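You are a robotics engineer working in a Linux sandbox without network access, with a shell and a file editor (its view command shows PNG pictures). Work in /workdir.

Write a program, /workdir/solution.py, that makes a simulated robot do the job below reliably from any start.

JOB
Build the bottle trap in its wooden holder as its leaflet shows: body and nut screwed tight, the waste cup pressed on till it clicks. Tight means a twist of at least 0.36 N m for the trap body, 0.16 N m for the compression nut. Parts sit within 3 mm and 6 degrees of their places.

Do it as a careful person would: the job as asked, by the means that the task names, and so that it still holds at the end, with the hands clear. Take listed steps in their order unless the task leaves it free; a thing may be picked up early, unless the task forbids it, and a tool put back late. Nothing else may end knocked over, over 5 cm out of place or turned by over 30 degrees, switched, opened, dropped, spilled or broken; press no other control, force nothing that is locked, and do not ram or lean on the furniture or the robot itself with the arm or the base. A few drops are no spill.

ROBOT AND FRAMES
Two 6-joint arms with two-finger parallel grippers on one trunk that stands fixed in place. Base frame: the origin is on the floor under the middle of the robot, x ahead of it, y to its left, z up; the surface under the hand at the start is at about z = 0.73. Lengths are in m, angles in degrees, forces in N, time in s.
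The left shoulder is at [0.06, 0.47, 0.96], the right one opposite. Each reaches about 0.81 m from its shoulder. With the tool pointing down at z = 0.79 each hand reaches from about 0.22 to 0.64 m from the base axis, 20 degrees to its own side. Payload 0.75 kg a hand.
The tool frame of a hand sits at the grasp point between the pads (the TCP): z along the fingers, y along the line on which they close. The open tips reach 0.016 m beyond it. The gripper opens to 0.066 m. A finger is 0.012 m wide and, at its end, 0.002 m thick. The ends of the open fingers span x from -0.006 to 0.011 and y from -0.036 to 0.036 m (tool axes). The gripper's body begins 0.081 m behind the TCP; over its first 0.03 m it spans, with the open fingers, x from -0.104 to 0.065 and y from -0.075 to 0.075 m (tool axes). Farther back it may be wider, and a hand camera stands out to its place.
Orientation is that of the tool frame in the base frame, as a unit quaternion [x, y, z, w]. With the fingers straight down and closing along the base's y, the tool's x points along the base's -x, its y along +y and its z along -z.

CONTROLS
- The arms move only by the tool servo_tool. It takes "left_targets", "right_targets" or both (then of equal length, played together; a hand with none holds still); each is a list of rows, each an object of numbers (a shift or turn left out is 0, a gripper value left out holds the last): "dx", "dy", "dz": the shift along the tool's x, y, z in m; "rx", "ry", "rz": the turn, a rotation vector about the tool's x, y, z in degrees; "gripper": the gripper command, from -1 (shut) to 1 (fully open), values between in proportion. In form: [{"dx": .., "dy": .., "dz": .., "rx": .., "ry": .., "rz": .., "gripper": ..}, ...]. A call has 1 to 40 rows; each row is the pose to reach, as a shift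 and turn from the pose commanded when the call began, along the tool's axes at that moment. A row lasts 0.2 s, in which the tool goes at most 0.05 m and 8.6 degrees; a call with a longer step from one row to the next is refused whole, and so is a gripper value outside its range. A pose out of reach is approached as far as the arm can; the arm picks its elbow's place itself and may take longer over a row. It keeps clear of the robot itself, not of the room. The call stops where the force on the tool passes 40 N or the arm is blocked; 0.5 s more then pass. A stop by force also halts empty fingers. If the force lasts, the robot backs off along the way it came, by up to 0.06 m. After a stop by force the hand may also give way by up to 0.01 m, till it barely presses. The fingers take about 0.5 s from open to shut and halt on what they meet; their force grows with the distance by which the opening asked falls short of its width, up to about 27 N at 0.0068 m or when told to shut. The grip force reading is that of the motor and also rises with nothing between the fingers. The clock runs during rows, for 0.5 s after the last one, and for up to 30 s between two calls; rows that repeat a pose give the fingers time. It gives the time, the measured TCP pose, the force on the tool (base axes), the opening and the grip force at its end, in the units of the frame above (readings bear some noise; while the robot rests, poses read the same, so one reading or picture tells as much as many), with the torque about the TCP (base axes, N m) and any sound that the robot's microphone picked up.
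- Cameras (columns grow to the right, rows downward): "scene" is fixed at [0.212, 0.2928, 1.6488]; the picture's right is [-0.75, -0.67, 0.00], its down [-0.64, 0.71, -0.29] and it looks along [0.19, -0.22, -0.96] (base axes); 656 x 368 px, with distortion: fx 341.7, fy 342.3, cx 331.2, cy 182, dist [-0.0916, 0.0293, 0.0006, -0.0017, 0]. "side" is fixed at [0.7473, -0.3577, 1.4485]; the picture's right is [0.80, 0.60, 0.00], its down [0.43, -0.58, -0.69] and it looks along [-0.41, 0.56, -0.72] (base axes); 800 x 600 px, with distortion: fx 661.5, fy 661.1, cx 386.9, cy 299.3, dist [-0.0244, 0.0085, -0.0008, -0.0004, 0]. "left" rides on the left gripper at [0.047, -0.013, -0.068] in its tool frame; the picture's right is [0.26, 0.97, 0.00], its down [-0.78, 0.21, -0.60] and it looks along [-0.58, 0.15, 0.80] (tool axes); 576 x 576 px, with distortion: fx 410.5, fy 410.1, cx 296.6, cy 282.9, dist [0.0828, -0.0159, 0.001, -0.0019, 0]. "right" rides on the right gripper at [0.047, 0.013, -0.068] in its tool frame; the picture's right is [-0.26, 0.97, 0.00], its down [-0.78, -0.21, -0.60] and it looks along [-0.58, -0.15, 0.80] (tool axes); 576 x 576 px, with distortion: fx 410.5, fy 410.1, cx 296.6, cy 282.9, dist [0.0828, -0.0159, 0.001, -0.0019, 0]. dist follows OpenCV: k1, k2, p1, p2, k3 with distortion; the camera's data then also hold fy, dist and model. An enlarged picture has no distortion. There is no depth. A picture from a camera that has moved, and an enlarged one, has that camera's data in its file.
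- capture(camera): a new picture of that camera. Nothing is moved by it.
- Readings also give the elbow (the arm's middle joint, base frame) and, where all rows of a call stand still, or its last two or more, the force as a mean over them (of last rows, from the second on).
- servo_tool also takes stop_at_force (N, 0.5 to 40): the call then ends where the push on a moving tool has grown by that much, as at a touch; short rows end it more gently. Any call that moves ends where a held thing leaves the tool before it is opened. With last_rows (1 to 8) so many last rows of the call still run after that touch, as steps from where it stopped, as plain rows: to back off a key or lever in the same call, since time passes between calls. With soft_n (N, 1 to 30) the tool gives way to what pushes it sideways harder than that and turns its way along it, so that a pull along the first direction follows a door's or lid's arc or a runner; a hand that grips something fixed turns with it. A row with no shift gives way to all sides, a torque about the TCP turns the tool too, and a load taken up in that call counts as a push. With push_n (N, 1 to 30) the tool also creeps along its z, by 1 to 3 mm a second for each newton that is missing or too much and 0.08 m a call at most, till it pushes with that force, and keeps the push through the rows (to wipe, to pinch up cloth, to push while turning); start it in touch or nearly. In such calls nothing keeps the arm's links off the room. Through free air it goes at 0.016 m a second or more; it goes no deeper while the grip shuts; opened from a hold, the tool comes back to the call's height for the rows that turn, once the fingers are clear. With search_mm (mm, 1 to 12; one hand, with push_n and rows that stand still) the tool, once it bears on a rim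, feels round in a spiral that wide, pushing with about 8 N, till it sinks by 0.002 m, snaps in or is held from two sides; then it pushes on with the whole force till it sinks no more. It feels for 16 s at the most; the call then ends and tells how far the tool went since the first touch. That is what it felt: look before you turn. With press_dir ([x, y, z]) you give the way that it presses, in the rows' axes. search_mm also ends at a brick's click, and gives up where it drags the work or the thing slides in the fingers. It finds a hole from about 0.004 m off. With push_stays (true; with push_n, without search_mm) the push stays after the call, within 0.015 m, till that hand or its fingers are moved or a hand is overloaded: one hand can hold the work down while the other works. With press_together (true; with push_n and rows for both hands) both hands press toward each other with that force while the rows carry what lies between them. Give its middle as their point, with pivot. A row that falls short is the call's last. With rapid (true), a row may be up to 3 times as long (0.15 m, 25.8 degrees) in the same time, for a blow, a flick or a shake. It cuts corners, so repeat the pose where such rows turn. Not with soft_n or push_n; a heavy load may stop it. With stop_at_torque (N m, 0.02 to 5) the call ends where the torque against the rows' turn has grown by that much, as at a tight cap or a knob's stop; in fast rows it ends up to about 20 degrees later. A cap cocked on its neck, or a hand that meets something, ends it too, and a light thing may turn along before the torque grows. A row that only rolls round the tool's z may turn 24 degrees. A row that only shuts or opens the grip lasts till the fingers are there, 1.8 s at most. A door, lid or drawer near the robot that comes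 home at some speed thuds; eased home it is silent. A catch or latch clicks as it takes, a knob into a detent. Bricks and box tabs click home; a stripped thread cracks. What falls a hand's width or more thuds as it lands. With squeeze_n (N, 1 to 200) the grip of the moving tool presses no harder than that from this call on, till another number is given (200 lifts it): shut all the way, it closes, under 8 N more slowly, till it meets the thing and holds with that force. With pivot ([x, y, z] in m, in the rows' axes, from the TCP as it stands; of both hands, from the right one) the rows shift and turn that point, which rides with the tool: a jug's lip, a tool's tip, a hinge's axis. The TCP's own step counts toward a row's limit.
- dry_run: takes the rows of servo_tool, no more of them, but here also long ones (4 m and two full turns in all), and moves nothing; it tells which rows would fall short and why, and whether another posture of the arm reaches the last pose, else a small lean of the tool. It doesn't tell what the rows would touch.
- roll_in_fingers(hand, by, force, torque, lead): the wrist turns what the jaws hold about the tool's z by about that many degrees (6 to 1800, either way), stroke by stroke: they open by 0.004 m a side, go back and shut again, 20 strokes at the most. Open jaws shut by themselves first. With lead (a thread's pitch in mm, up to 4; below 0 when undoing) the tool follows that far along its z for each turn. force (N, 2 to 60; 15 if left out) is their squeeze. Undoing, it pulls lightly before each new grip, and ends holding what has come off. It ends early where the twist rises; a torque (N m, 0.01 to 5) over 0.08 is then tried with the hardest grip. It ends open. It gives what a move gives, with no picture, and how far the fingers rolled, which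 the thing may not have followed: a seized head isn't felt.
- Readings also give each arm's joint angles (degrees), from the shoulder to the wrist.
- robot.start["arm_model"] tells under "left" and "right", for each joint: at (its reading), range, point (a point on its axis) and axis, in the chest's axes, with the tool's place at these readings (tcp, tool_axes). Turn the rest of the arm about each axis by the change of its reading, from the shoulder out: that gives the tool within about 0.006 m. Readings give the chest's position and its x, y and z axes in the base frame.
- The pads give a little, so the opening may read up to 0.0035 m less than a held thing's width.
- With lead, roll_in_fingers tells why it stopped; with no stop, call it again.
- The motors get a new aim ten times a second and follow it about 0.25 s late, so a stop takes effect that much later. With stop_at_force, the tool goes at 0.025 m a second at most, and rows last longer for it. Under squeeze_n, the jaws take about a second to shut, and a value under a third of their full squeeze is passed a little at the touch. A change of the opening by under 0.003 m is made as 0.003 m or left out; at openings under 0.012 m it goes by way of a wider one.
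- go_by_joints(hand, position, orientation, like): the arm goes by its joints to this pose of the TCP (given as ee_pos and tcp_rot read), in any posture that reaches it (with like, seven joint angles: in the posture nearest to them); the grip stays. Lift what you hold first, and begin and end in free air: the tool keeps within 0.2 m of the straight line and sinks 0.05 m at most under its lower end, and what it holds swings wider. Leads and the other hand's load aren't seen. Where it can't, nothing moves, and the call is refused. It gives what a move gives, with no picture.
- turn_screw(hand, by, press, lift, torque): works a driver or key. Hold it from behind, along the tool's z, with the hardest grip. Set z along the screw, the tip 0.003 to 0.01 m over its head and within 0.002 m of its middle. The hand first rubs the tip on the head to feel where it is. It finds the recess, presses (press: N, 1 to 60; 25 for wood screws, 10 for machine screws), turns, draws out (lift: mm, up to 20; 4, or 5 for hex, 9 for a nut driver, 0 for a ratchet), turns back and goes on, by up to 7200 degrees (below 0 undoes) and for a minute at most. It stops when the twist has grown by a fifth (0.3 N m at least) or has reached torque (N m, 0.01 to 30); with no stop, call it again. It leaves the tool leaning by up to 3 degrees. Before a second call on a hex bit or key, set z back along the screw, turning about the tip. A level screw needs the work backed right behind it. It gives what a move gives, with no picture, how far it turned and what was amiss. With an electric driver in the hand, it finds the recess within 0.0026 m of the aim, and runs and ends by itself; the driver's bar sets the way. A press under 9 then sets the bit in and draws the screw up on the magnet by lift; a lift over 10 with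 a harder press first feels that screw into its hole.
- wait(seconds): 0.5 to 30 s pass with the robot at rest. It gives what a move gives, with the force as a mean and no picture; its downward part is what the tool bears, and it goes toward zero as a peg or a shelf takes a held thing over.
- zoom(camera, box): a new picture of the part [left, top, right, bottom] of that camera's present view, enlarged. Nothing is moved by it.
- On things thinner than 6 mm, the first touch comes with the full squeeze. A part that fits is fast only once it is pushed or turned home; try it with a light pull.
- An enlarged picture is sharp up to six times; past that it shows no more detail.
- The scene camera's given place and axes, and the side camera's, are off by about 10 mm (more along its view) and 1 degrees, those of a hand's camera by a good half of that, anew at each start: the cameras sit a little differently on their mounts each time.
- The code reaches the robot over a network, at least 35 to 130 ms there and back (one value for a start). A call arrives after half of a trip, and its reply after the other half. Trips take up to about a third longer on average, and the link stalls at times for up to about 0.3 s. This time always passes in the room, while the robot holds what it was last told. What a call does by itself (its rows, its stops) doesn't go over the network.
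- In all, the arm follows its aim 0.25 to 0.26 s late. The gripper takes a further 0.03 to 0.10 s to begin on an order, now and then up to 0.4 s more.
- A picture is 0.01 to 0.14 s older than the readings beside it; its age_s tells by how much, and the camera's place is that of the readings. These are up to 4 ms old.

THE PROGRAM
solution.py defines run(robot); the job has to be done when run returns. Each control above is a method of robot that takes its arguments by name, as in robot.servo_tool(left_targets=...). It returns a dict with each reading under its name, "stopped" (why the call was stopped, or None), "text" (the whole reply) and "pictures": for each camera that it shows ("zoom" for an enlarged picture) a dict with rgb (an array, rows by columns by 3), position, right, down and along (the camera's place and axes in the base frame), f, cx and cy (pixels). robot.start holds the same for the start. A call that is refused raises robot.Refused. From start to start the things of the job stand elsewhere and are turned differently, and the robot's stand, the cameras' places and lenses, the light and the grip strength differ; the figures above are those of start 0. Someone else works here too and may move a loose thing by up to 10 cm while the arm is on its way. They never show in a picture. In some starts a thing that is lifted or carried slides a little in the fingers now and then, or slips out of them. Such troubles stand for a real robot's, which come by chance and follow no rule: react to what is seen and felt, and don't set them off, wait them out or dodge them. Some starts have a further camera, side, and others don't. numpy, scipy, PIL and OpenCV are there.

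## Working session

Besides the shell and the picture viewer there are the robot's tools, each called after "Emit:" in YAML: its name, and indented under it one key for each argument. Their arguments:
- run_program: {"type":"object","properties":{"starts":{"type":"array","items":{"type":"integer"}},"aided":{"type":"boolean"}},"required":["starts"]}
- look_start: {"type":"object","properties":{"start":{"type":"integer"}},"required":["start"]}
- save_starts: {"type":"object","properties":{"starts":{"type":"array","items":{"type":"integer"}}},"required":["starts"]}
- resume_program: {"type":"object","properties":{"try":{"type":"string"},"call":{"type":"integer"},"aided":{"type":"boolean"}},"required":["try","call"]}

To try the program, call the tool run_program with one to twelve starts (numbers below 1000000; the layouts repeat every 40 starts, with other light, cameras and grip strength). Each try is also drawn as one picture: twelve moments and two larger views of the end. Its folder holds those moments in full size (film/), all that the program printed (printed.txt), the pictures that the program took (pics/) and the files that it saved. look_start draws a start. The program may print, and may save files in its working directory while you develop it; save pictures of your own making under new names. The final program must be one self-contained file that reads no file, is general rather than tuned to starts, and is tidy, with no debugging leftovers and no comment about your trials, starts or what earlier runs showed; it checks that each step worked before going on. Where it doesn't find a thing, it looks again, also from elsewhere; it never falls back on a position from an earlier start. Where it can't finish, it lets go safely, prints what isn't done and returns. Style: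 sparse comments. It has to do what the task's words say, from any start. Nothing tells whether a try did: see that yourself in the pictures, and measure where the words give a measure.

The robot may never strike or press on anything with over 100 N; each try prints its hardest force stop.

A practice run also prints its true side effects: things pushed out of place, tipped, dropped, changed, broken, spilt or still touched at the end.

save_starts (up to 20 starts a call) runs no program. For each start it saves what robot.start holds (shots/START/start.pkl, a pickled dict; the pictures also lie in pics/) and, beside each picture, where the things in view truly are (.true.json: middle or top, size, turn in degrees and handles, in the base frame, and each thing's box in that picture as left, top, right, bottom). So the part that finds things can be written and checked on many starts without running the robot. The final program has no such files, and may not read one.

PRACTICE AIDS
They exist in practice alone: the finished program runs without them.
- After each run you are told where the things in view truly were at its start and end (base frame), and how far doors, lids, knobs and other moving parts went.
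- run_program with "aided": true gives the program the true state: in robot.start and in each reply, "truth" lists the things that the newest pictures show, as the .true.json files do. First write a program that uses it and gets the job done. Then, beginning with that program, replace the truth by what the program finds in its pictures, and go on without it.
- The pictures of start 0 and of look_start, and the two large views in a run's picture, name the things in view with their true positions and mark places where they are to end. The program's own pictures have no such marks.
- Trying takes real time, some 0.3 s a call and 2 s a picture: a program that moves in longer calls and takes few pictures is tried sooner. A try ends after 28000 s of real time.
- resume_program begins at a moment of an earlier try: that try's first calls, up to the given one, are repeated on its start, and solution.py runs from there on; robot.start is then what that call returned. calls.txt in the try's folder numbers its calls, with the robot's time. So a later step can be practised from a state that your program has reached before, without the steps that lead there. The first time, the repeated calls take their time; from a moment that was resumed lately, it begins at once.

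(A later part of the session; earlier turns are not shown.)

```bash
cd /workdir && cat src/p4_survey.py src/p5_plan.py
```

```text
from p3_hand import *


# ------------------------------------------------------------------ survey

CORNER, EXTENT = np.array([0.86, 0.5]), np.array([0.7, 1.0])
PARTS = ('bowl', 'bowl seal', 'body', 'tube', 'tube seal', 'nut', 'cup', 'strainer')
SUPPORTS = ('holder', 'seal rest', 'tube stand')


def lying(height, roll=0, slope=0):
    return shift(z=height * MM) @ spin(1, np.pi / 2 - slope * DEG) @ spin(2, roll * DEG)


# The ways in which a thing may rest on the table, each with the turn after which it looks the same.
RESTS = dict({name: [(np.eye(4), 0)] for name in SHAPES}, **{
    'holder': [(np.eye(4), 180)], 'seal rest': [(np.eye(4), 180)], 'tube stand': [(np.eye(4), 90)],
    'body': [(np.eye(4), 360), (lying(29.5, 77), 360), (lying(29.5, -77), 360)],
    'tube': [(np.eye(4), 0), (lying(16, 0, 3.5), 360)]})


# A circle (radius, height) on each thing, and how much lighter and how much redder than the table it is there.
WHITE, GREY, BLACK = ((0.3, 2), (-0.55, -0.12)), ((-0.35, 0.45), (-0.55, -0.12)), ((-2, -0.1), (-0.55, -0.15))
BLUE, WOOD = ((-0.5, 1), (-2, -0.45)), ((0, 0.6), (-0.05, 0.4))
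SKINS = {'bowl': (22.5, 60, WHITE), 'bowl seal': (27.3, 4, BLACK), 'body': (20, 45, WHITE), 'tube': (14.3, 104, GREY),
         'tube seal': (18.4, 6, BLUE), 'nut': (21, 24, WHITE), 'cup': (28, 39, GREY), 'strainer': (3, 28.8, GREY),
         'tank cap': (8, 18, BLACK), 'drip dish': (34, 16, BLUE), 'bristle head': (20, 28, WOOD),
         'tube stand': (24, 10, WOOD)}


def from_above(views, cell):
    """Joins views from one point into one that looks straight down."""
    def lens(view):
        return np.array([[view.f, 0, view.centre[0]], [0, view.f, view.centre[1]], [0, 0, 1]]) @ view.camera[:3, :3].T

    eye, (rows, columns) = views[0].eye, (EXTENT / cell).astype(int)
    cy, cx = (CORNER - eye[:2]) / cell
    plan = dict(position=eye, right=[0, -1, 0], down=[-1, 0, 0], along=[0, 0, -1], f=(eye[2] - TABLE) / cell,
                cx=cx, cy=cy)
    flat, canvas = View(dict(plan, rgb=np.zeros((1, 1, 3), np.uint8))), np.zeros((rows, columns, 4), np.uint8)
    for view in views:
        rgb = cv2.GaussianBlur(view.rgb, (0, 0), max(0.1, 0.4 * (view.f / flat.f - 1)))
        tile = cv2.warpPerspective(np.dstack([rgb, view.valid]), lens(flat) @ inv(lens(view)), (columns, rows))
        canvas = np.where(tile[..., 3:] > 0, tile, canvas)
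    return View(dict(plan, rgb=canvas[..., :3].copy(), valid=canvas[..., 3].copy()), screens=views[0].screens)


def ballot(view, shape, T, cell):
    """For each place of a thing on the table, the share of its level edges that a view from above shows."""
    eye = apply(inv(T), UP)
    P, D = (np.vstack(column) for column in zip(*(solid.edges(eye, 6 * MM) for solid in shape)))
    keep = np.abs(D @ T[2, :3]) < 0.5
    for solid in shape:
        keep &= ~solid.blocks(P, eye)
    P, D = apply(shift(*CORNER, TABLE) @ T, P[keep]), D[keep] @ T[:3, :3].T * [1, 1, 0]
    size, votes = tuple((EXTENT[::-1] / cell).astype(int)), 0
    for k, (x, y), z in zip(view.directions(P, D), view.pixels(P), P[:, 2]):
        scale = cell * view.f / (view.eye[2] - z)
        votes += cv2.warpAffine(view.ridges[k], np.array([[scale, 0, x], [0, scale, y]]), size,
                                flags=cv2.WARP_INVERSE_MAP | cv2.INTER_NEAREST)
    return votes / len(P)


def loose_spread(T, rise=4 * MM):
    """How unsure the pose of a resting thing is, in its own axes."""
    upward = np.abs(T[2, :3]) > 0.7
    return np.r_[np.where(upward, rise, 6 * MM), np.where(upward, 0.15, 0.004 if upward[2] else 0.08)]


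def merit(view, name, found):
    """How well a match agrees with a view from above, in its edges and in its colour."""
    score = found.score * min(1, found.share / 0.7)
    if name not in SKINS:
        return score
    (radius, z, limits), a = SKINS[name], np.arange(24) * np.pi / 12
    u = view.pixels(apply(found.pose, np.c_[radius * np.cos(a), radius * np.sin(a), 0 * a + z] * MM))
    x, y = np.clip(u, 0, view.size - 1).round().astype(int).T
    tone = np.median(view.tones[y, x], 0) - view.backdrop
    return score * (1 if all(low < value < high for value, (low, high) in zip(tone, limits)) else 0.65)


def candidates(coarse, fine, name, rise=6 * MM, cell=2.5 * MM):
    """Matches of a thing anywhere on the table."""
    for rest, period in RESTS[name]:
        poses = [spin(2, a * DEG) @ shift(*-apply(rest, MIDDLE[name])[:2]) @ rest
                 for a in range(-period // 2, period // 2, 10) or [0]]
        votes = np.array([ballot(coarse, SHAPES[name], T, cell) for T in poses])
        for x, y in peaks(votes.max(0), 4 if period else 10, 6):
            low = np.maximum([y - 4, x - 4], 0)
            near = votes[:, low[0]:y + 5, low[1]:x + 5]
            for k in np.argsort(-near.max((1, 2)))[:1 + len(poses) // 12]:
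                cells = low + np.unravel_index(near[k].argmax(), near[k].shape)
                T = shift(*CORNER - cell * cells, TABLE) @ poses[k]
                yield fit([fine], SHAPES[name], T, loose_spread(T, rise), (8, 4, 3))


def find_leaflet(view):
    """The foot of the leaflet is a long straight step from dark wood to pale card."""
    cell, tones = (view.eye[2] - TABLE) / view.f, view.tones[..., 0] - view.tones[..., 1]
    pale = np.clip((tones - view.backdrop[0] + view.backdrop[1]) / 0.5, 0, 1) * view.valid
    before = cv2.dilate(np.maximum(pale, 1.0 - view.valid), np.ones((12, 1)), anchor=(0, 0))
    foot, half = np.roll(pale, 1, 0) - np.roll(before, -1, 0), int(0.21 / cell)
    best = 0.3, None
    for yaw in np.arange(-15, 15.1, 0.5) * DEG:
        line, across = np.zeros((101, 2 * half + 1), np.float32), np.arange(-half, half + 1)
        line[np.round(50 - across * np.tan(yaw)).astype(int), half + across] = 1 / len(across)
        _, strength, _, (x, y) = cv2.minMaxLoc(cv2.filter2D(foot, -1, line, borderType=cv2.BORDER_CONSTANT))
        if strength > best[0]:
            best = strength, shift(*CORNER - cell * np.array([y, x]), TABLE) @ spin(2, yaw)
    return best[1]


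class World:
    """Where the things are. Its frame is the scene camera's, set right by the holder; the arms are fitted to it."""

    def __init__(self, robot):
        self.robot, self.things, self.fixed = robot, {}, ['holder']
        self.lens = robot.start['pictures']['scene']
        self.camera = View(self.lens).given

    def stacked(self, name):
        """Whether a part is on the holder or on what has been built there."""
        return (name in PARTS and name in self.things
                and norm((apply(self.things[name], MIDDLE[name]) - self.things['holder'][:3, 3])[:2]) < 35 * MM)

    def screens(self):
        return [(SHAPES[name], self.things[name]) for name in PARTS if self.stacked(name)]

    def overview(self):
        """Enlarged pictures from the scene camera that together cover the table."""
        view = View(self.lens, self.camera)
        middle = self.things.get('holder', np.eye(4))[1, 3]
        x, y = np.mgrid[0.2:0.76:0.02, -0.34 if self.things else -0.46:0.38 if self.things else 0.46:0.02]
        u = np.clip(view.pixels(np.c_[x.ravel(), y.ravel() + middle, 0 * x.ravel() + TABLE]), 0, view.size)
        box = view.size / np.clip((view.eye[2] - TABLE) / view.f / (0.6 * MM), 1, 6)
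        columns, rows = (np.linspace(low, high - size, int((high - low) / size / 0.97) + 1)
                         for low, high, size in zip(u.min(0), u.max(0), box))
        return [self.robot.zoom(camera='scene', box=np.r_[a, b, [a, b] + box].tolist())['pictures']['zoom']
                for a in columns for b in rows if ((u > [a, b]) & (u < [a, b] + box)).all(1).sum() > 3]

    def survey(self):
        pictures = self.overview()
        if 'holder' not in self.things:
            views = [View(picture, self.camera) for picture in pictures]
            fine = from_above(views, 0.6 * MM)
            found = max(candidates(from_above(views, 1.3 * MM), fine, 'holder', 30 * MM),
                        key=lambda found: merit(fine, 'holder', found))
            found = fit([fine], SHAPES['holder'], found.pose, [0.03] * 3 + [0.012, 0.012, 0.05], (6, 4, 3))
            if merit(fine, 'holder', found) < 0.55:
                raise Trouble('the holder is not to be seen')
            place = found.pose[:3, 3] + self.camera[:3, 2] * (TABLE - found.pose[2, 3]) / self.camera[2, 2]
            self.things['holder'] = shift(*place) @ spin(2, heading(found.pose[:3, 0]))
            self.camera = self.things['holder'] @ inv(found.pose) @ self.camera
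        return self.take_in([View(picture, self.camera, self.screens()) for picture in pictures],
                            [name for name in SHAPES if name not in ('holder', 'leaflet') and not self.stacked(name)])

    def take_in(self, views, names):
        """Places those of some loose things that the views show, and returns their names."""
        fine, coarse = from_above(views, 0.6 * MM), from_above(views, 1.3 * MM)
        if 'leaflet' not in self.things and find_leaflet(coarse) is not None:
            self.things['leaflet'] = find_leaflet(coarse)
        matches, seen = [], {}
        for name in names:
            T = self.things.get(name)
            found = [] if T is None else [fit([fine], SHAPES[name], T, loose_spread(T), (8, 4, 3))]
            if not found or merit(fine, name, found[0]) < 0.66:
                found += candidates(coarse, fine, name)
            matches += [(merit(fine, name, match), name, match.pose) for match in found]
        taken = np.zeros_like(fine.valid)

        def claim(name, T):
            if name not in SUPPORTS:
                cv2.fillConvexPoly(taken, cv2.convexHull(fine.pixels(apply(T, CORNERS[name])).astype(np.int32)), 1)

        for name in self.things.keys() - {'leaflet', *names}:
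            if not self.stacked(name):
                claim(name, self.things[name])
        for score, name, T in sorted(matches, key=lambda match: -match[0] - 0.3 * (match[1] in PARTS)):
            middle = apply(T, MIDDLE[name])
            x, y = np.clip(fine.pixels(middle), 0, fine.size - 1).astype(int)
            barred = any(self.gap(middle[None], other) < 0 for other in ('leaflet', 'holder') if other in self.things)
            if score > 0.54 and name not in seen and not barred and (name in SUPPORTS or not taken[y, x]):
                seen[name] = T
                claim(name, T)
        for name in sorted(seen, key=lambda name: name not in SUPPORTS):
            self.things[name] = self.grounded(name, seen[name], fine.eye)
        return set(seen)

    def grounded(self, name, T, eye):
        """Moves a pose along the sight line until the thing rests on the table or on what lies under it."""
        sight = eye - apply(T, MIDDLE[name])
        T = shift(*sight / sight[2] * (TABLE - apply(T, CORNERS[name])[:, 2].min())) @ T
        under = [] if name in SUPPORTS else [other for other in SUPPORTS if other in self.things]
        for _ in range(28):
            if all(self.gap(apply(T, CORNERS[name] * [0.8, 0.8, 1]), other).min() > -0.1 * MM for other in under):
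                break
            T = shift(*sight / sight[2] * 0.5 * MM) @ T
        return T

    def gap(self, P, name):
        P = apply(inv(self.things[name]), P)
        return np.min([solid.gap(P) for solid in SHAPES[name][:3]], 0)
from p4_survey import *


# ---------------------------------------------------------------- planning

TURNS = spin(2, np.arange(36) * 10 * DEG)
BACK = 45 * MM


class Hold:
    """A way to hold a part (mm): pads at a height on its axis or aside on its wall, fingers pitched from the axis."""

    def __init__(self, height, width, pitches, aside=0, frame=np.eye(4)):
        self.height, self.width, self.opening = height * MM, width * MM, min(width * MM + 12 * MM, OPEN)
        self.pitches = np.radians(np.array(pitches))
        rise = 5 * np.abs(np.sin(self.pitches)) * bool(aside)
        poses = [[TURNS @ shift(0, side * aside * MM, (height + up) * MM) @ spin(1, np.pi - pitch)
                  for side in ((1, -1) if aside else (1,))] for pitch, up in zip(self.pitches, rise)]
        self.poses = frame @ np.reshape(poses, (len(pitches), -1, 4, 4)) @ inv(PADS)


def backed(T, distance=BACK):
    """Tool poses drawn back along the fingers, or straight up where the camera is on the lower side."""
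    way = unit(np.stack([np.minimum(T[..., 2, 0], 0), 0 * T[..., 2, 1], np.minimum(T[..., 2, 2], -0.4)], -1))
    T = T.copy()
    T[..., :3, 3] += distance * np.einsum('...ij,...j->...i', T[..., :3, :3], way)
    return T


def pitches(least, most):
    return [pitch for pitch in range(-most, most + 1, 10) if abs(pitch) >= least]


# The first hold of each part is the one by which it is fitted; the others serve to set it down elsewhere.
HOLDS = {'bowl': [Hold(51.5, 49, range(20, 71, 10)), Hold(51.5, 49, range(-70, 11, 10))],
         'bowl seal': [Hold(2.5, 4.3, pitches(0, 30), 27.35)],
         'body': [Hold(73.5, 41.8, pitches(0, 70)), Hold(73.5, 41.8, pitches(80, 90)), Hold(9, 59.2, pitches(90, 160)),
                  Hold(45, 35, pitches(0, 80), frame=OUTLET)],
         'tube': [Hold(94, 32, pitches(0, 70)), Hold(45, 32, pitches(50, 130)), Hold(15, 32, pitches(110, 180))],
         'tube seal': [Hold(2.7, 4.1, pitches(0, 30), 18.45)],
         'nut': [Hold(13, 53.4, pitches(0, 60))],
         'cup': [Hold(33, 60, pitches(0, 60))],
         'strainer': [Hold(23.5, 13.7, pitches(0, 40)), Hold(24.5, 13.7, pitches(50, 70))]}

NECK, BARREL, KNURL = Hold(73.5, 41.8, pitches(0, 30)), Hold(48, 58, pitches(0, 30)), Hold(13, 53.4, pitches(0, 30))
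STRADDLES = {'bowl seal': Hold(63, 52, pitches(0, 30)), 'tube seal': Hold(108, 35.5, pitches(0, 30))}
POKE = Hold(42, 0, pitches(0, 20))

# Each part's place: the thing it goes onto, and the heights on that thing (mm) at which the part's foot is
# when the two meet, when it comes to rest, and when it is home.
Seat = namedtuple('Seat', 'on mouth rest home')
SEATS = {'bowl': Seat('holder', 24, 8, 8), 'bowl seal': Seat('bowl', 60, 43.8, 43.8), 'body': Seat('bowl', 60, 53, 48),
         'tube': Seat('body', 80, 15, 15), 'tube seal': Seat('tube', 105, 68.1, 68.1),
         'nut': Seat('tube', 84, 59, 54), 'cup': Seat('tube', 105, 92.5, 90.5), 'strainer': Seat('cup', 37, 23.5, 23.5)}


def hand_balls(opening, sign):
    """Balls (x, y, z, radius) that stand for a gripper in the tool frame."""
    balls = []
    for back in (0, 5, 11, 18, 26, 35, 45, 56, 68, 80):
        t, margin = min(back / 68, 1), min(back / 12, 2.5)
        xs, ys = np.linspace(-1.5 - 24 * t, 8.5 + 16 * t, 2 if back < 20 else 3), (6 * t, 2.5 + 0.42 * back)
        balls += [(x, side * (opening / MM / 2 + y), 16.3 - back, margin) for x in xs for y in ys for side in (-1, 1)]
    balls += [(x, y, z, 12) for x in (-31, 24) for y in np.linspace(-69, 69, 9) for z in (-75, -102)]
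    balls += [(-3, y, z, 12) for y in (-69, 69) for z in (-75, -102)]
    balls += [(x, -13 * sign, z, 15) for x in (40, 52) for z in (-75, -88)]
    balls += [(x, y, z, 14) for x, z in ((-64, -108), (-88, -103), (-105, -118), (-100, -138)) for y in (-16, 0, 16)]
    return np.array(balls + [(0, 0, z, 46) for z in (-135, -165, -195)]) * MM


class Planner(World):
    """Finds poses and ways in which an arm keeps clear of the things."""

    def gaps(self, hand, q, opening, but=(), load=None):
        """For each posture, how far the arm and its load (name, pose in the tool) stay from each thing."""
        balls = hand_balls(opening, hand.sign)
        if load:
            balls = np.vstack([balls, np.pad(apply(load[1], CORNERS[load[0]][::3]), ((0, 0), (0, 1)))])
        elbow, wrist, _ = (T[:, None, :3, 3] for T in hand.chain(q))
        forearm = apply(hand.stand(hand.error), wrist + np.linspace(0, 0.6, 5)[:, None] * (elbow - wrist))
        P = np.concatenate([apply(hand.tool_at(q), balls[:, :3]), forearm], 1)
        radius = np.r_[balls[:, 3], [45 * MM] * 5]
        unseen = (np.abs(P[..., 1] - self.things['holder'][1, 3]) > 0.44) | (P[..., 0] < 0.15)
        gaps = {'table': (P[..., 2] - radius - TABLE - 0.11 * unseen).min(1)}
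        for name in self.things.keys() - set(but):
            offset = P - apply(self.things[name], MIDDLE[name])
            near = np.einsum('ijk,ijk->ij', offset, offset) < (RADIUS[name] + radius + 40 * MM) ** 2
            each = np.ones(near.shape)
            each[near] = self.gap(P[near], name)
            gaps[name] = (each - radius).min(1)
        return gaps

    def clearance(self, hand, q, opening=OPEN, but=(), load=None):
        return np.min(list(self.gaps(hand, q, opening, but, load).values()), 0)

    def costs(self, hand, tools, opening, but, lift=0.0):
        """How awkward each tool pose is, also when drawn back or lifted; inf if it is impossible."""
        shape, tools = tools.shape[:-2], tools.reshape(-1, 4, 4)
        stages = [tools, backed(tools, BACK / 2), backed(tools)] + [shift(z=lift) @ tools] * (lift > 0)
        q = hand.joints_for(np.array(stages))
        able = hand.reaches(q).all(0) & (np.ptp(q, axis=0).max(1) < 50 * DEG)
        stretch, wrist = (q[..., 2].min(0) - hand.bend) / DEG, q[..., 4].min(0) / DEG
        cost = (np.maximum(40 - stretch, 0) / 18) ** 2 + (np.maximum(42 - wrist, 0) / 16) ** 2
        cost += (q[0, :, 3] / (110 * DEG)) ** 2 + (q[0, :, 5] / (160 * DEG)) ** 8 + np.exp(q[0, :, 1] / DEG / 2 - 33.5)
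        for stage in q:
            if able.any():
                for name, gap in self.gaps(hand, stage[able], opening, but).items():
                    least, ample = (0.2 * MM, 4 * MM) if name in ('table', 'seal rest') else (2 * MM, 12 * MM)
                    cost[able] += np.where(gap < least, np.inf, 3 * (np.maximum(ample - gap, 0) / (10 * MM)) ** 2)
                able &= np.isfinite(cost)
        return np.where(able, cost, np.inf).reshape(shape)

    def seat(self, name, height):
        """The upright pose of a part at a height (mm) on the thing that it goes onto."""
        below = self.things[SEATS[name].on]
        return shift(*apply(below, height * MM * UP)) @ spin(2, heading(below[:3, 0]))

    def seat_costs(self, hand, name, grasps):
        seat = SEATS[name]
        height = seat.mouth if 'seal' in name else seat.rest
        return self.costs(hand, self.seat(name, height) @ grasps, HOLDS[name][0].opening, (name, seat.on),
                          (seat.mouth - height + 25) * MM)

    def fitting_costs(self, name):
        """For each hand and pitch, how awkward it is to bring a part to its seat."""
        hold = HOLDS[name][0]
        tables = [self.seat_costs(hand, name, hold.poses).reshape(len(hold.pitches), -1, 36) for hand in self.hands]
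        rank = 5 if name == 'bowl' else 1
        return [np.repeat(np.sort(table)[..., rank], 36, 1) + (hold.pitches[:, None] / (45 * DEG)) ** 2
                for table in tables]

    def best_grasp(self, name, T, hold, onward, but=()):
        """The cheapest (cost, hand, hold, grasp) for a part at T, given each hand's costs of going on from there."""
        options = []
        for hand, later in zip(self.hands, onward):
            cost = later + np.zeros(hold.poses.shape[:2])
            able = np.isfinite(cost) & ((T @ hold.poses)[..., 2, 2] < -0.3)
            cost[~able] = np.inf
            if able.any():
                cost[able] += self.costs(hand, T @ hold.poses[able], hold.opening, [name, *but], BACK)
            options.append((cost.min(), hand, hold, hold.poses.reshape(-1, 4, 4)[cost.argmin()]))
        return min(options, key=lambda option: option[0])

    def direct_grasp(self, name):
        return self.best_grasp(name, self.things[name], HOLDS[name][0], self.fitting_costs(name))

    def any_grasp(self, name):
        T = self.things[name]
        return min((self.best_grasp(name, T, hold, [2 + 2 * (T @ hold.poses)[..., 2, 2]] * 2) for hold in HOLDS[name]),
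                   key=lambda option: option[0])

    @contextmanager
    def foreseeing(self, name, toward):
        """Builds the stack in thought until it is a part's turn, with the outlet toward a point."""
        things = dict(self.things)
        for part in PARTS[:PARTS.index(name)]:
            if part not in self.fixed:
                T = self.seat(part, SEATS[part].home)
                self.things[part] = shift(*T[:3, 3]) @ spin(2, heading(toward - T[:3, 3]))
        try:
            yield
        finally:
            self.things = things

    def in_the_way(self, name):
        """Whether a part lies so near the holder that the growing stack would hit it or wall it in."""
        T = self.things[name]
        if norm((apply(T, MIDDLE[name]) - self.things['holder'][:3, 3])[:2]) > 0.15:
            return False
        with self.foreseeing(name, apply(T, MIDDLE[name])):
            P = apply(T, CORNERS[name])
            P = np.vstack([P, (P + np.roll(P, 16, 0)) / 2])
            hit = any(self.gap(P, part).min() < 12 * MM for part in PARTS[:PARTS.index(name)] if part not in self.fixed)
            later = self.any_grasp(name)[0]
        return hit or later > self.any_grasp(name)[0] + 3

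    def free_spots(self, name, count=5):
        centre = self.things['holder'][:3, 3]
        x, y = np.mgrid[0.3:0.62:0.015, -0.24:0.241:0.015]
        P = np.c_[x.ravel(), y.ravel() + centre[1], 0 * x.ravel() + TABLE]
        room = np.min([self.gap(P + z * UP, other) for other in self.things if other != name
                       for z in (5 * MM, 25 * MM, 60 * MM)] + [norm(P - centre, axis=1) - 70 * MM], 0)
        for _ in range(count):
            k = room.argmax()
            if room[k] > RADIUS[name] + 5 * MM:
                yield P[k], room[k] - RADIUS[name]
            room[norm(P - P[k], axis=1) < 60 * MM] = 0

    def station(self, hand, name, grasp, opening):
        """The best place on the table for a held part, and one from which it can be fitted if there is such."""
        options = []
        for spot, room in self.free_spots(name):
            for rest, period in RESTS[name]:
                flat = abs(rest[2, 2]) < 0.7
                rest = shift(*-apply(rest, MIDDLE[name])[:2]) @ rest
                rolls = TURNS[::18] if flat and name != 'body' else TURNS[:1]
                places = (shift(*spot) @ TURNS[::3, None] @ rest @ rolls).reshape(-1, 4, 4)
                cost = self.costs(hand, places @ grasp, opening, [name], BACK) + max(0.0, 2 - room / (20 * MM))
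                options += [(cost[k], places[k]) for k in np.argsort(cost)[:8 if flat else 1] if cost[k] < np.inf]
        if not options:
            raise Trouble('there is no place to set the %s down' % name)

        def total(option):
            with self.foreseeing(name, option[1][:3, 3]):
                return option[0] + min(self.best_grasp(name, option[1], HOLDS[name][0], onward)[0], 50)

        with self.foreseeing(name, hand.shoulder):
            onward = self.fitting_costs(name)
        return min(options, key=total)[1]

    def stroke(self, name, hold, span, allowed=True):
        """The best (hand, grasp, angle) for turning a part of the stack clockwise by up to span steps of 10 degrees."""
        best = np.inf, None, None, None
        for hand in self.hands:
            tools = shift(*self.things[name][:3, 3]) @ spin(2, heading(self.things[name][:3, 0])) @ hold.poses
            cost, q = self.costs(hand, tools, hold.opening, [name]), hand.joints_for(tools)
            cost += (hold.pitches[:, None] / (25 * DEG)) ** 2
            smooth = np.abs(q - np.roll(q, 1, 1)).max(2) < 30 * DEG
            total = np.where(allowed, cost, np.inf)
            for steps in range(1, span + 1):
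                total = total + np.where(np.roll(smooth, steps - 1, 1), np.roll(cost, steps, 1), np.inf)
                pitch, turn = np.unravel_index(total.argmin(), total.shape)
                worth = total.min() / (steps + 1) + 1.2 * span / steps
                if worth < best[0]:
                    best = worth, hand, hold.poses[pitch, turn], steps * 10 * DEG
        if best[1] is None:
            raise Trouble('no hand can turn the %s' % name)
        return best[1:]

    def route(self, hand, goal, opening):
        """Joint poses that lead to a goal over the things; None if there is no clear way."""
        def raised(q, height):
            q = hand.joints_for(shift(z=height) @ hand.tool_at(q)) if height else q
            low = np.maximum(hand.limits[:, 0] + DEG, [-9, -9, hand.bend + 12 * DEG, -9, 8 * DEG, -9])
            return np.clip(q, low, hand.limits[:, 1] - DEG)

        best, but = (8 * MM, None), hand.load[:1] if hand.load else ()
        heights = (0, 0.04, 0.08, 0.13, 0.2)
        for first, last in sorted(((a, b) for a in heights for b in heights), key=sum):
            corners = [hand.q, raised(hand.q, first), raised(goal, last), goal]
            corners = [hand.q] + [b for a, b in zip(corners, corners[1:]) if np.abs(b - a).max() > 0.1 * DEG]
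            fine = np.vstack([hand.q] + [np.linspace(a, b, int(np.abs(b - a).max() / (2.5 * DEG)) + 3)
                                         for a, b in zip(corners, corners[1:])])
            gap = self.clearance(hand, fine, opening, but, hand.load)
            ends = [gap[k] + 0.08 * np.abs(fine - fine[k]).max(1) for k in (0, -1)]
            lack = (np.minimum(np.minimum(*ends), 30 * MM) - gap).max()
            if lack < best[0]:
                best = lack, np.vstack([hand.sweep(a, b) for a, b in zip(corners, corners[1:])] + [goal])
            if lack < 1 * MM:
                break
        return best[1]

    def vantages(self, hand, point, distances, leans, clear=40 * MM, count=1200):
        """Postures from which a hand's camera has a point in view."""
        draw = np.random.default_rng(0).uniform
        R = pointing(draw(-np.pi, np.pi, count), draw(*leans, count), draw(-np.pi, np.pi, count))
        sight = unit((R @ hand.camera)[:, :3, 2] + 0.35 * R[:, :3, 2])
        R[:, :3, 3] = point - sight * draw(*distances, count)[:, None] - (R @ hand.camera)[:, :3, 3]
        q = hand.joints_for(R)
        q = q[hand.reaches(q, 10 * DEG) & (q[:, 4] > 25 * DEG) & (sight[:, 2] < -0.6)]
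        return q[self.clearance(hand, q) > clear] if len(q) else q
```

```bash
cd /workdir && cat src/p6_job.py; cat build.py dev/full.py dev/tr.py L.sh m.py
```

```text
from p5_plan import *


# ---------------------------------------------------------------- handling

def spread_of(name, place, lean, turn=0.1):
    return [place * MM] * 3 + [lean * DEG] * 2 + [turn if name == 'body' else 1e-4]


class Handler(Planner):
    """Looks at parts, picks them up and puts them down."""

    def __init__(self, robot):
        super().__init__(robot)
        self.cleared = []
        self.hands = [Hand(robot, side) for side in ('left', 'right')]
        self.berths = {hand: hand.joints_for(shift(0.2, 0.66 * hand.sign, 1.05) @ pointing(55 * DEG * hand.sign, 0, 0))
                       for hand in self.hands}

    def go(self, hand, goal, grip=None):
        if goal is not self.berths[hand]:
            self.park(but=hand)
        path = self.route(hand, goal, max(hand.width, grip or 0))
        if path is None:
            raise Trouble('no clear way for the %s arm' % hand.side)
        hand.trim = np.zeros(6)
        hand.follow(path, grip)

    def parked(self, hand):
        return np.abs(hand.q - self.berths[hand]).max() < 5 * DEG

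    def park(self, but=None):
        for hand, berth in self.berths.items():
            if hand is not but and not self.parked(hand):
                self.go(hand, berth)

    def calibrate(self, hand):
        """Learns an arm's errors from views of the holder in many postures."""
        holder, shape, spread = self.things['holder'], SHAPES['holder'], [0.01] * 3 + [0.04] * 3
        middle, shots = apply(holder, 16 * MM * UP), []
        choice = self.vantages(hand, middle, (0.24, 0.3), (0, 25 * DEG), 80 * MM)
        q = choice[np.abs(choice - hand.q).sum(1).argmin()]
        tried = []
        while len(shots) < 9:
            if len(tried) > 15:
                raise Trouble('the %s camera does not find the holder' % hand.side)
            self.go(hand, q)
            hand.relax()
            view = hand.look(screens=self.around('holder', holder))
            found = fit([view], shape, search(view, shape, holder, spread, 0.02 if shots else 0.06).pose, spread)
            if found.score > 0.6:
                shots.append((hand.q, view))
                hand.sight(hand.q, view, found, holder)
                hand.calibrate(loose=True)
            tried.append(q)
            if len(shots) > 2:
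                choice = self.vantages(hand, middle, (0.16, 0.26), (0, 65 * DEG), 45 * MM)
            q = choice[np.min([norm((choice - old) * [2, 2, 1.5, 1, 1.5, 0.6], axis=1) for old in tried], 0).argmax()]
        hand.sightings = []
        for q, view in shots:
            expected = view.camera @ inv(hand.tool_at(q) @ hand.camera) @ holder
            hand.sight(q, view, fit([view], shape, expected, spread, (5, 3)), holder)
        hand.find_mount([view for _, view in shots])
        hand.calibrate()

    def around(self, name, T):
        return [(SHAPES[other], place) for other, place in self.things.items()
                if other not in (name, 'leaflet') and norm(place[:3, 3] - T[:3, 3]) < 0.16]

    def see(self, hand, name, starts, spread, span, screens=None):
        """Fits a part in a new picture of a hand's camera, from the first of some guesses that matches well."""
        middles = np.array([apply(T, MIDDLE[name]) for T in starts])
        view = hand.look(middles.mean(0), RADIUS[name] + span + norm(np.ptp(middles, axis=0)) / 2,
                         self.around(name, starts[0]) if screens is None else screens)
        best = None
        for T in starts:
            found = fit([view], SHAPES[name], search(view, SHAPES[name], T, spread, span).pose, spread, (4, 3))
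            best = found if best is None or found.score > best.score else best
            if best.score > 0.78:
                break
        if best.score < 0.5 or best.count < 25:
            raise Trouble('the %s is not where it was' % name)
        return best.pose, view

    def check_load(self, hand):
        """Measures how a part sits in the fingers."""
        name, place = hand.load
        hand.relax()
        pivots = [PADS @ spin(1, angle * DEG) @ inv(PADS) for angle in (0, 8, -8, 18, -18, 30, -30)]
        T, view = self.see(hand, name, [hand.tool @ pivot @ place for pivot in pivots], spread_of(name, 2, 3), 5 * MM, [])
        if name == 'bowl':
            view.screens.append((SHAPES[name][:1], T))
            turned = max((fit([view], SHAPES[name][1:], T @ spin(2, angle * DEG), [0.2 * MM] * 3 + [1e-3, 1e-3, 0.1],
                              (4, 3)) for angle in range(-30, 30, 6)), key=lambda found: found.score)
            T = T @ spin(2, heading((inv(T) @ turned.pose)[:3, 0]))
        hand.load = name, inv(hand.tool) @ T

    def spot(self, hand, name, span):
        """Finds a resting part from close by; one that is gone is forgotten."""
        T = self.things.pop(name)
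        spread = loose_spread(T, 2 * MM)
        spread[3:5] = np.maximum(spread[3:5], 0.02)
        spread[5] = spread[5] if name == 'body' else 1e-4
        try:
            self.things[name] = self.see(hand, name, [T], spread, span)[0]
        finally:
            if name in self.fixed or norm((T[:3, 3] - self.things['holder'][:3, 3])[:2]) < 20 * MM:
                self.things.setdefault(name, T)
        return self.things[name]

    def watch(self, point, distances=(0.13, 0.17), clear=20 * MM):
        """Brings a hand's camera to a place from which it sees a point, and returns that hand."""
        for hand in sorted(self.hands, key=lambda hand: norm(hand.tool[:3, 3] - point)):
            choice = self.vantages(hand, point, distances, (0, 40 * DEG), clear)
            if len(choice):
                self.go(hand, choice[norm((choice - hand.q) * [2, 2, 2, 1, 1, 0.5], axis=1).argmin()], OPEN)
                hand.relax()
                return hand
        raise Trouble('no camera can get a view')

    def locate(self, name):
        """Brings the places of the loose things up to date; the hands' cameras look for a part that is missing."""
        self.park()
        self.survey()
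        for aside in (0, 0.17, -0.17, 0.34, -0.34):
            for x in (0.36, 0.58):
                if name in self.things:
                    return
                with suppress(Trouble):
                    hand = self.watch(np.array([x, self.things['holder'][1, 3] + aside, TABLE]), (0.3, 0.36), 70 * MM)
                    self.take_in([hand.look(screens=self.screens())], [name])
        if name not in self.things:
            raise Trouble('the %s is nowhere to be seen' % name)

    def take(self, name, hand, hold, grasp):
        """Closes the fingers on a part where it rests."""
        self.go(hand, hand.joints_for(backed(self.things[name] @ grasp)), OPEN)
        for distance, span in ((15 * MM, 12 * MM), (10 * MM, 3 * MM)):
            hand.relax()
            T = self.spot(hand, name, span) @ grasp
            hand.line(backed(T, distance), grip=hold.opening)
        hand.settle(backed(T, 10 * MM), within=1.2 * MM)
        hand.line(backed(T, 3 * MM), 4 * MM)
        hand.lower(shift(z=0.8 * MM) @ T)
        hand.settle(T, within=1.3 * MM, slack=2 * MM, tries=3)
        hand.grip(0)
        if abs(hand.width - hold.width + 1.2 * MM) > min(4 * MM, hold.width / 2):
            raise Trouble('the fingers missed the %s' % name)

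    def pick(self, name, hand, hold, grasp):
        self.take(name, hand, hold, grasp)
        hand.load = name, inv(hand.tool) @ self.things.pop(name)
        hand.line(shift(z=BACK) @ hand.tool, 8 * MM)
        self.check_load(hand)

    def release(self, hand):
        if hand.load:
            self.things[hand.load[0]], hand.load = hand.tool @ hand.load[1], None
        hand.grip(min(hand.width + 14 * MM, OPEN))
        hand.line(backed(hand.tool), 8 * MM)

    def set_down(self, hand):
        name, place = hand.load
        if name != 'body':
            place = place @ spin(2, heading(inv(place)[:3, 1]) - np.pi / 2)
        T = self.station(hand, name, inv(place), min(hand.width + 14 * MM, OPEN)) @ inv(place)
        self.go(hand, hand.joints_for(shift(z=25 * MM) @ T))
        hand.line(shift(z=6 * MM) @ T, 6 * MM)
        hand.lower(T)
        self.release(hand)

    def move_aside(self, name):
        """Sets a part down in a better place, or else the nearest one that can be taken."""
        loose = [part for part in PARTS if part in self.things and part not in self.fixed]
        for part in sorted(loose, key=lambda part: norm(self.things[part][:3, 3] - self.things[name][:3, 3]))[:3]:
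            cost, hand, hold, grasp = self.any_grasp(part)
            if cost < np.inf:
                self.pick(part, hand, hold, grasp)
                return self.set_down(hand)
        raise Trouble('no hand can take the %s' % name)

    def let_go(self):
        """Frees the hands after a step that failed."""
        for hand in self.hands:
            if hand.load:
                hand.grip(0)
                if hand.width < 1.2 * MM:
                    hand.load = None
                else:
                    with suppress(Trouble):
                        hand.line(shift(z=20 * MM) @ hand.tool, 8 * MM)
                        self.check_load(hand)
                    self.set_down(hand)
            elif not self.parked(hand):
                with suppress(Trouble):
                    self.release(hand)


# --------------------------------------------------------------------- job

class Builder(Handler):
    """Builds the trap part by part."""

    def prepare(self):
        for hand, berth in self.berths.items():
            hand.follow(hand.sweep(hand.q, berth))
        self.survey()
        for hand in self.hands:
            self.calibrate(hand)

    def carry(self, name):
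        """Takes a part from where it rests and sets it on the stack."""
        for relay in range(5):
            self.locate(name)
            crowding = [part for part in PARTS[PARTS.index(name) + 1:]
                        if part in self.things and part not in self.cleared and self.in_the_way(part)]
            cost, hand, hold, grasp = self.direct_grasp(name)
            if cost < 14 + 10 * relay and not crowding:
                self.pick(name, hand, hold, grasp)
                self.insert(hand)
                return self.release(hand)
            self.move_aside((crowding or [name])[0])
            self.cleared += crowding[:1]
        raise Trouble('no hand can bring the %s to its seat' % name)

    def insert(self, hand):
        name, place = hand.load
        seat = SEATS[name]
        turns = TURNS[::6] if name == 'bowl' else TURNS
        cost = self.seat_costs(hand, name, turns @ inv(place))
        if cost.min() == np.inf:
            raise Trouble('the %s sits badly in the fingers' % name)

        def tool(height):
            T = self.seat(name, height) @ turns[cost.argmin()] @ inv(hand.load[1])
            return T, apply(hand.load[1], 21 * MM * UP * (name == 'nut'))

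        self.go(hand, hand.joints_for(tool(seat.mouth + 25)[0]))
        for attempt in range(5):
            self.check_load(hand)
            hand.line(tool(seat.mouth + 7)[0], 6 * MM)
            hand.settle(*tool(seat.mouth + 6))
            if name in STRADDLES:
                hand.lower(*tool(seat.mouth + 0.8), step=1.5 * MM)
                self.check_load(hand)
                if norm(hand.miss(*tool(seat.mouth))[:2]) < (0.8 + 0.1 * attempt) * MM:
                    return
            elif hand.lower(*tool(seat.mouth - 4), patience=9, feel=0.6 * MM) < 1.5 * MM:
                hand.lower(*tool(min(seat.rest + 5, seat.mouth - 4)), step=5 * MM, patience=6, feel=0.6 * MM)
                if hand.lower(*tool(seat.rest + 0.5)) < 2.5 * MM:
                    return
            hand.line(tool(seat.mouth + 15)[0], 6 * MM)
        raise Trouble('the %s does not go in' % name)

    def inspect(self, name):
        """Measures a part on the stack: its height and how far it is off the axis (mm), and its tilt (degrees)."""
        seat, T = SEATS[name], self.things[name]
        heights = np.arange(seat.home, seat.mouth + 4, 4)
        hand = self.watch(apply(T, MIDDLE[name]))
        del self.things[name]
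        starts = [T] + [shift(*self.seat(name, z)[:3, 3]) @ spin(2, heading(T[:3, 0])) for z in heights]
        T = self.things[name] = self.see(hand, name, starts, spread_of(name, 2, 4, 0.3), 3 * MM)[0]
        if name in ('bowl seal', 'tube seal', 'nut', 'strainer'):
            with suppress(Trouble):
                self.things[seat.on] = self.see(hand, seat.on, [self.things[seat.on]], spread_of(seat.on, 1, 1), MM)[0]
        T = inv(self.things[seat.on]) @ T
        return T[2, 3] / MM, norm(T[:2, 3]) / MM, lean_of(T) / DEG

    def started(self, name):
        """Whether a part has entered its seat."""
        if not self.stacked(name):
            return False
        seat, (height, aside, tilt) = SEATS[name], self.inspect(name)
        if name in STRADDLES:
            return aside < 2 or (height < seat.mouth - 4 and aside < 5)
        return height < seat.rest + 2.5 and aside < 3.5 and tilt < 6

    def home(self, name):
        height, aside, tilt = self.inspect(name)
        return abs(height - SEATS[name].home) < 2 and aside < 3 and tilt < 4

    def screw(self, name, hold, travel, step, torque, allowed=True):
        """Turns a part clockwise, stroke by stroke, till it resists with a torque. Returns the torque reached."""
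        hand, grasp, angle = self.stroke(name, hold, min(27, round(travel / (10 * DEG))), allowed)
        self.take(name, hand, hold, grasp)
        T, centre = self.things[name] @ grasp, self.things[name][:3, 3]
        while True:
            gone, reached = hand.wind(shift(z=-0.5 * MM) @ T, centre, angle, step, torque)
            self.things[name], travel = screwed(self.things[name], centre, gone), travel - gone
            if reached > torque or travel < 25 * DEG:
                self.release(hand)
                return reached
            hand.grip(hold.opening)
            T = shift(z=-LEAD * gone / (2 * np.pi)) @ T
            hand.follow(hand.joints_for(screwed(T, centre, np.r_[np.arange(gone, 0, -7 * DEG), 0])))
            hand.settle(T, within=MM, tries=4)
            hand.grip(0)

    def tighten(self, name):
        """Runs a part down its thread, then draws it up in small steps, the body by its wide barrel."""
        first, last, aim, enough = (NECK, BARREL, 0.58, 0.48) if name == 'body' else (KNURL, KNURL, 0.38, 0.3)
        if self.screw(name, first, 1100 * DEG, 15 * DEG, 0.25) < 0.25 or not self.home(name):
            raise Trouble('the %s does not run down its thread' % name)
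        beside_outlet = np.abs(last.poses[..., 0, 1]) < 0.4
        if self.screw(name, last, 30 * DEG, 2.5 * DEG, aim, beside_outlet | (name == 'nut')) < enough:
            raise Trouble('the %s is not tight' % name)

    def reach_onto(self, name, hold, but=()):
        """Sets the fingertips just over a part of the stack."""
        T = shift(*apply(self.things[name], hold.height * UP) - hold.height * UP)
        cost, hand, _, grasp = self.best_grasp(name, T, hold, [(hold.pitches[:, None] / (20 * DEG)) ** 2] * 2, but)
        if cost == np.inf:
            raise Trouble('no hand reaches the %s' % name)
        T = T @ grasp
        self.go(hand, hand.joints_for(shift(z=25 * MM) @ T), hold.width)
        hand.line(shift(z=5 * MM) @ T, 6 * MM)
        hand.settle(shift(z=4 * MM) @ T)
        return hand, T

    def slide_down(self, name):
        """Pushes a seal down its neck with a fingertip on either side."""
        seat, hold = SEATS[name], STRADDLES[name]
        hand, T = self.reach_onto(seat.on, hold, [name])
        depth = hold.height - (seat.home + 2) * MM - CORNERS[name][:, 2].max()
        if hand.lower(shift(z=-6 * MM) @ T, patience=6, feel=0.8 * MM) < 2 * MM:
            hand.lower(shift(z=-depth) @ T, step=4 * MM)
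        hand.grip(hand.width + 6 * MM)
        hand.line(shift(z=25 * MM) @ T, 8 * MM)

    def clicked(self):
        return any(word in hand.sounds for hand in self.hands for word in ('snap', 'click'))

    def press_cup(self):
        """Presses on the hub of the cup, harder and harder, till it clicks."""
        hand, T = self.reach_onto('cup', POKE)
        hand.lower(shift(z=-12 * MM) @ T, step=5 * MM)
        hand.lower(shift(z=-20 * MM) @ T, patience=2)
        for force in range(3, 30, 2):
            if hand.bear_down(T, force) > 33 or self.clicked():
                break
        hand.relax()
        hand.line(shift(z=25 * MM) @ T, 8 * MM)
        if not self.clicked():
            raise Trouble('the cup has not clicked')

    def fit_part(self, name):
        if not self.started(name):
            self.carry(name)
            if not self.started(name):
                raise Trouble('the %s has missed its seat' % name)
        if name in STRADDLES and not self.home(name):
            self.slide_down(name)
        elif name in ('body', 'nut'):
            self.tighten(name)
        elif name == 'cup' and not self.clicked():
            self.press_cup()
        if not self.home(name):
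            raise Trouble('the %s is not home' % name)
        self.fixed.append(name)
        for hand in self.hands:
            hand.sounds = ''

    def persist(self, tries, step, *args):
        """Tries a step till it works, freeing the hands after each failure."""
        for _ in range(tries):
            try:
                return step(*args) or True
            except (Trouble, self.robot.Refused) as trouble:
                print('Trouble:', trouble)
            for _ in range(3):
                with suppress(Trouble, self.robot.Refused):
                    self.let_go()
                    break
        return False


def run(robot):
    job = Builder(robot)
    if job.persist(3, job.prepare) and all(job.persist(8, job.fit_part, name) for name in PARTS):
        print('The trap is built.')
    else:
        print('Not fitted:', ', '.join(name for name in PARTS if name not in job.fixed))
    job.persist(2, job.park)
import re,glob,sys
out=[]
for f in sorted(glob.glob('/workdir/src/p[0-9]_*.py')):
    s=re.sub(r'^from p\d_\w+ import \*\n','',open(f).read(),flags=re.M).strip('\n')
    out.append(s)
open(sys.argv[1] if len(sys.argv)>1 else '/workdir/solution.py','w').write('\n\n\n'.join(out)+'\n')
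import sys; sys.path[:0]=['/workdir/dev','/workdir/src']
import tr, p6_job as M
def run(robot):
    tr.install(M); M.run(tr.Counted(robot))
"""Development tracing: logs and annotated pictures."""
import sys,time,pickle,inspect as _i; sys.path[:0]=['/workdir/dev','/workdir/src','/workdir']
import numpy as np, cv2
np.set_printoptions(precision=1,suppress=True,linewidth=170)
LOG=[None]; CNT=[0]; T0=time.process_time()
def log(*a):
    if LOG[0] is None: LOG[0]=open('log.txt','w')
    print(*a,file=LOG[0],flush=True)
def install(M):
    MM,DEG,inv=M.MM,M.DEG,M.inv
    def f6(T): d=M.untwist(T); return np.r_[d[:3]*1e3,d[3:]/DEG]
    def draw(v,shape,T,tag):
        k=1.25; im=cv2.resize(v.rgb[...,::-1],None,fx=k,fy=k,interpolation=cv2.INTER_CUBIC)
        for x,y in (v.pixels(v.outline(shape,T)[0])+0.5)*k-0.5: cv2.circle(im,(int(x*16),int(y*16)),14,(0,255,0),-1,cv2.LINE_AA,4)
        CNT[0]+=1; cv2.imwrite('d%03d_%s.jpg'%(CNT[0],tag.replace(' ','_')),im); return CNT[0]
    depth=[0]
    def wrap(cls,name,after=None,before=None):
        if not hasattr(cls,name): return
        f=getattr(cls,name)
        def g(s,*a,**k):
            if before: before(s,*a,**k)
            try: r=f(s,*a,**k)
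            except M.Trouble as e:
                if not getattr(e,'told',0): log('   !! %s: %s'%(name,e)); e.told=1
                raise
            if after: after(r,s,*a,**k)
            return r
        setattr(cls,name,g)
    fits=[]; fit0=M.fit
    def fit(views,shape,T,spread,reaches=(12,5,3),prior=None):
        r=fit0(views,shape,T,spread,reaches,prior); fits.append((views[0],shape,r)); del fits[:-60]; return r
    for m in list(sys.modules.values()):
        if getattr(m,'fit',None) is fit0: m.fit=fit
    B=M.Builder; see0=B.see
    def see(s,hand,name,starts,*a,**k):
        fits.clear(); caller=_i.stack()[1].function
        try: r=see0(s,hand,name,starts,*a,**k)
        except M.Trouble as e:
            v,sh,f=max(fits,key=lambda x:x[2].score); log('  see FAIL',caller,name,'%.2f %d'%(f.score,f.count),'#%d'%draw(v,sh,f.pose,'fail_'+name)); raise
        f=[x[2] for x in fits if x[2].pose is r[0]]; f=f[0] if f else fits[-1][2]
        log('  see',caller,name,'d',f6(inv(starts[0])@r[0]),'at',r[0][:3,3]*1e3,'lean %.1f'%(M.lean_of(r[0])/DEG),'%.2f %d'%(f.score,f.count),'#%d'%draw(r[1],M.SHAPES[name],r[0],caller+'_'+name)); return r
    B.see=see
    now=lambda s:'t=%.0f c=%d'%(max(h.reply['time_s'] for h in s.hands),getattr(s.robot,'calls',0))
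    def desc(T): return 'lean %.0f'%(180-M.lean_of(T)/DEG)
    wrap(B,'check_load',after=lambda r,s,h,*a,**k:log('   load w %.1f'%(h.width*1e3),h.load[1][:3,3]*1e3,'yaw %.1f'%(M.heading((h.tool@h.load[1])[:3,0])/DEG)))
    wrap(B,'insert',before=lambda s,h:log('insert',h.load[0],now(s)))
    wrap(B,'set_down',before=lambda s,h:log('set down',h.load[0],now(s)))
    wrap(B,'inspect',after=lambda r,s,n,*a,**k:log('  inspect',n,np.array(r),now(s)))
    wrap(B,'fit_part',after=lambda r,s,n:ck(n,s))
    wrap(B,'prepare',after=lambda r,s:ck('cal',s))
    wrap(B,'let_go',before=lambda s:(ck('trouble%d'%s.robot.calls,s),log('let go',[h.load and h.load[0] for h in s.hands])))
    wrap(B,'take_in',after=lambda r,s,v,names:len(names)==1 and log('  scout',r,now(s)))
    wrap(M.Hand,'bear_down',after=lambda r,h,T,f:log('    bear',f,'%.1f'%r,h.miss(T,M.TIPS)*1e3))
    wrap(B,'stroke',after=lambda r,s,n,*a,**k:log('  stroke',n,r[0].side,'%.0f'%(r[2]/DEG)))
    wrap(B,'survey',after=lambda r,s:log('survey missing',set(M.PARTS)-set(r)-set(s.fixed),now(s)))
    def cal(r,s,h):
        res=np.array([f6(inv(p)@h.tool_at(q)@h.camera@inv(sn)@p) for q,sn,p,w in h.sightings])
        log('calibrated',h.side,'rms',np.round(np.sqrt((res**2).mean(0))*10),'/10 off',h.error[:6]/DEG,'stand',h.error[9:12]*1e3,'%.1f'%(h.error[14]/DEG),'cam',h.error[15:18]*1e3,now(s))
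    wrap(B,'calibrate',after=cal)
    wrap(B,'take',before=lambda s,n,h,hold,g:log('take',n,h.side,'w %.0f'%(hold.width*1e3),desc(s.things[n]@g),h.joints_for(s.things[n]@g)/DEG,now(s)))
    H=M.Hand; steps=[]
    wrap(H,'find_mount',after=lambda r,h,v:log('  mount %.2f'%r))
    def steer(r,h,T,p,*a,**k): steps.append(apply_(h,p))
    apply_=lambda h,p:M.apply(h.tool,p)
    wrap(H,'steer',after=steer)
    def path(kind):
        def f(r,h,T,point=M.PADS[:3,3],*a,**k):
            log('   ',kind,' '.join('(%.1f %.1f %.1f)'%tuple((x-M.apply(T,point))*1e3) for x in (steps or [apply_(h,point)]))); steps.clear()
        return f
    wrap(H,'settle',after=path('settle')); wrap(H,'lower',after=path('lower'))
    tw=[]
    def twist(r,h): tw.append('%.2f'%r)
    wrap(H,'twist',after=twist)
    def wind(r,h,*a,**k): log('    wind',np.array(r[0]/DEG),'torques',' '.join(tw),'w %.1f'%(h.width*1e3),'F',np.array(h.reply[h.side+'_wrist_force'])); tw.clear()
    wrap(H,'wind',after=wind)
    wrap(H,'grip',after=lambda r,h,w,*a,**k:log('    grip %.1f -> %.1f %.0fN'%(w*1e3,h.width*1e3,h.reply[h.side+'_gripper_force'])))
    known=('arm_model','stopped','text','time_s','pictures','truth','chest position','chest axes')
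    def read(r,h,reply):
        extra={k:v for k,v in reply.items() if k not in known and not k.startswith(('stops so','stopped in')) and not k.startswith(('left_','right_')) and 'joints allow' not in k}
        if extra or reply['stopped']: log('    reply',reply['stopped'],extra)
    wrap(M.Arm,'read',after=read)
class Counted:
    def __init__(s,r): s.r=r; s.calls=0
    def __getattr__(s,k):
        f=getattr(s.r,k)
        if k in('start','Refused'): return f
        def g(**a): s.calls+=1; return f(**a)
        return g
def ck(name,b):
    r=b.robot; b.robot=None
    for h in b.hands: h.robot=None
    pickle.dump(b,open(name+'.pkl','wb')); b.robot=r
    for h in b.hands: h.robot=r
    log('checkpoint',name,'call',r.calls)
def load(path,robot):
    b=pickle.load(open(path,'rb')); b.robot=robot
    for h in b.hands: h.robot=robot
    return b

NAMES={'trap bowl':'bowl','trap body':'body','inlet tube':'tube','compression nut':'nut','waste cup':'cup','basket strainer':'strainer'}
def truth(b,*names):
    r=b.robot.capture(camera='scene')
    for t in r.get('truth',[]):
        if NAMES.get(t['name'],t['name']) in names: log('   TRUE',t['name'],t['centre'],'yaw',t['yaw'],'tilt',t['tilt'],t['foot_top_z'])
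#!/bin/bash
# short view of a run's log
for d in runs/$1*; do echo "== $d"; grep -v "^    \|^  see [sci]\|^   load\|^checkpoint\|^survey missing set()\|^  stroke\|^  mount\|^insert" $d/log.txt | cut -c1-${2:-150}; done
import sys,glob,cv2
from util import mont
S=int(sys.argv[1]); ims=[];lab=[]
for a in sys.argv[2:]:
    run,ns=a.split(':')
    for n in eval('[%s]'%ns):
        f=glob.glob('runs/%s/d%03d_*.jpg'%(run.replace('_','_start'),n))[0]
        im=cv2.imread(f); k=S/max(im.shape[:2]); ims.append(cv2.resize(im,None,fx=k,fy=k,interpolation=cv2.INTER_AREA)); lab.append(f.split('/')[-1][:-4])
mont(ims,min(len(ims),1400//S),'v/a.png',labels=lab)
```

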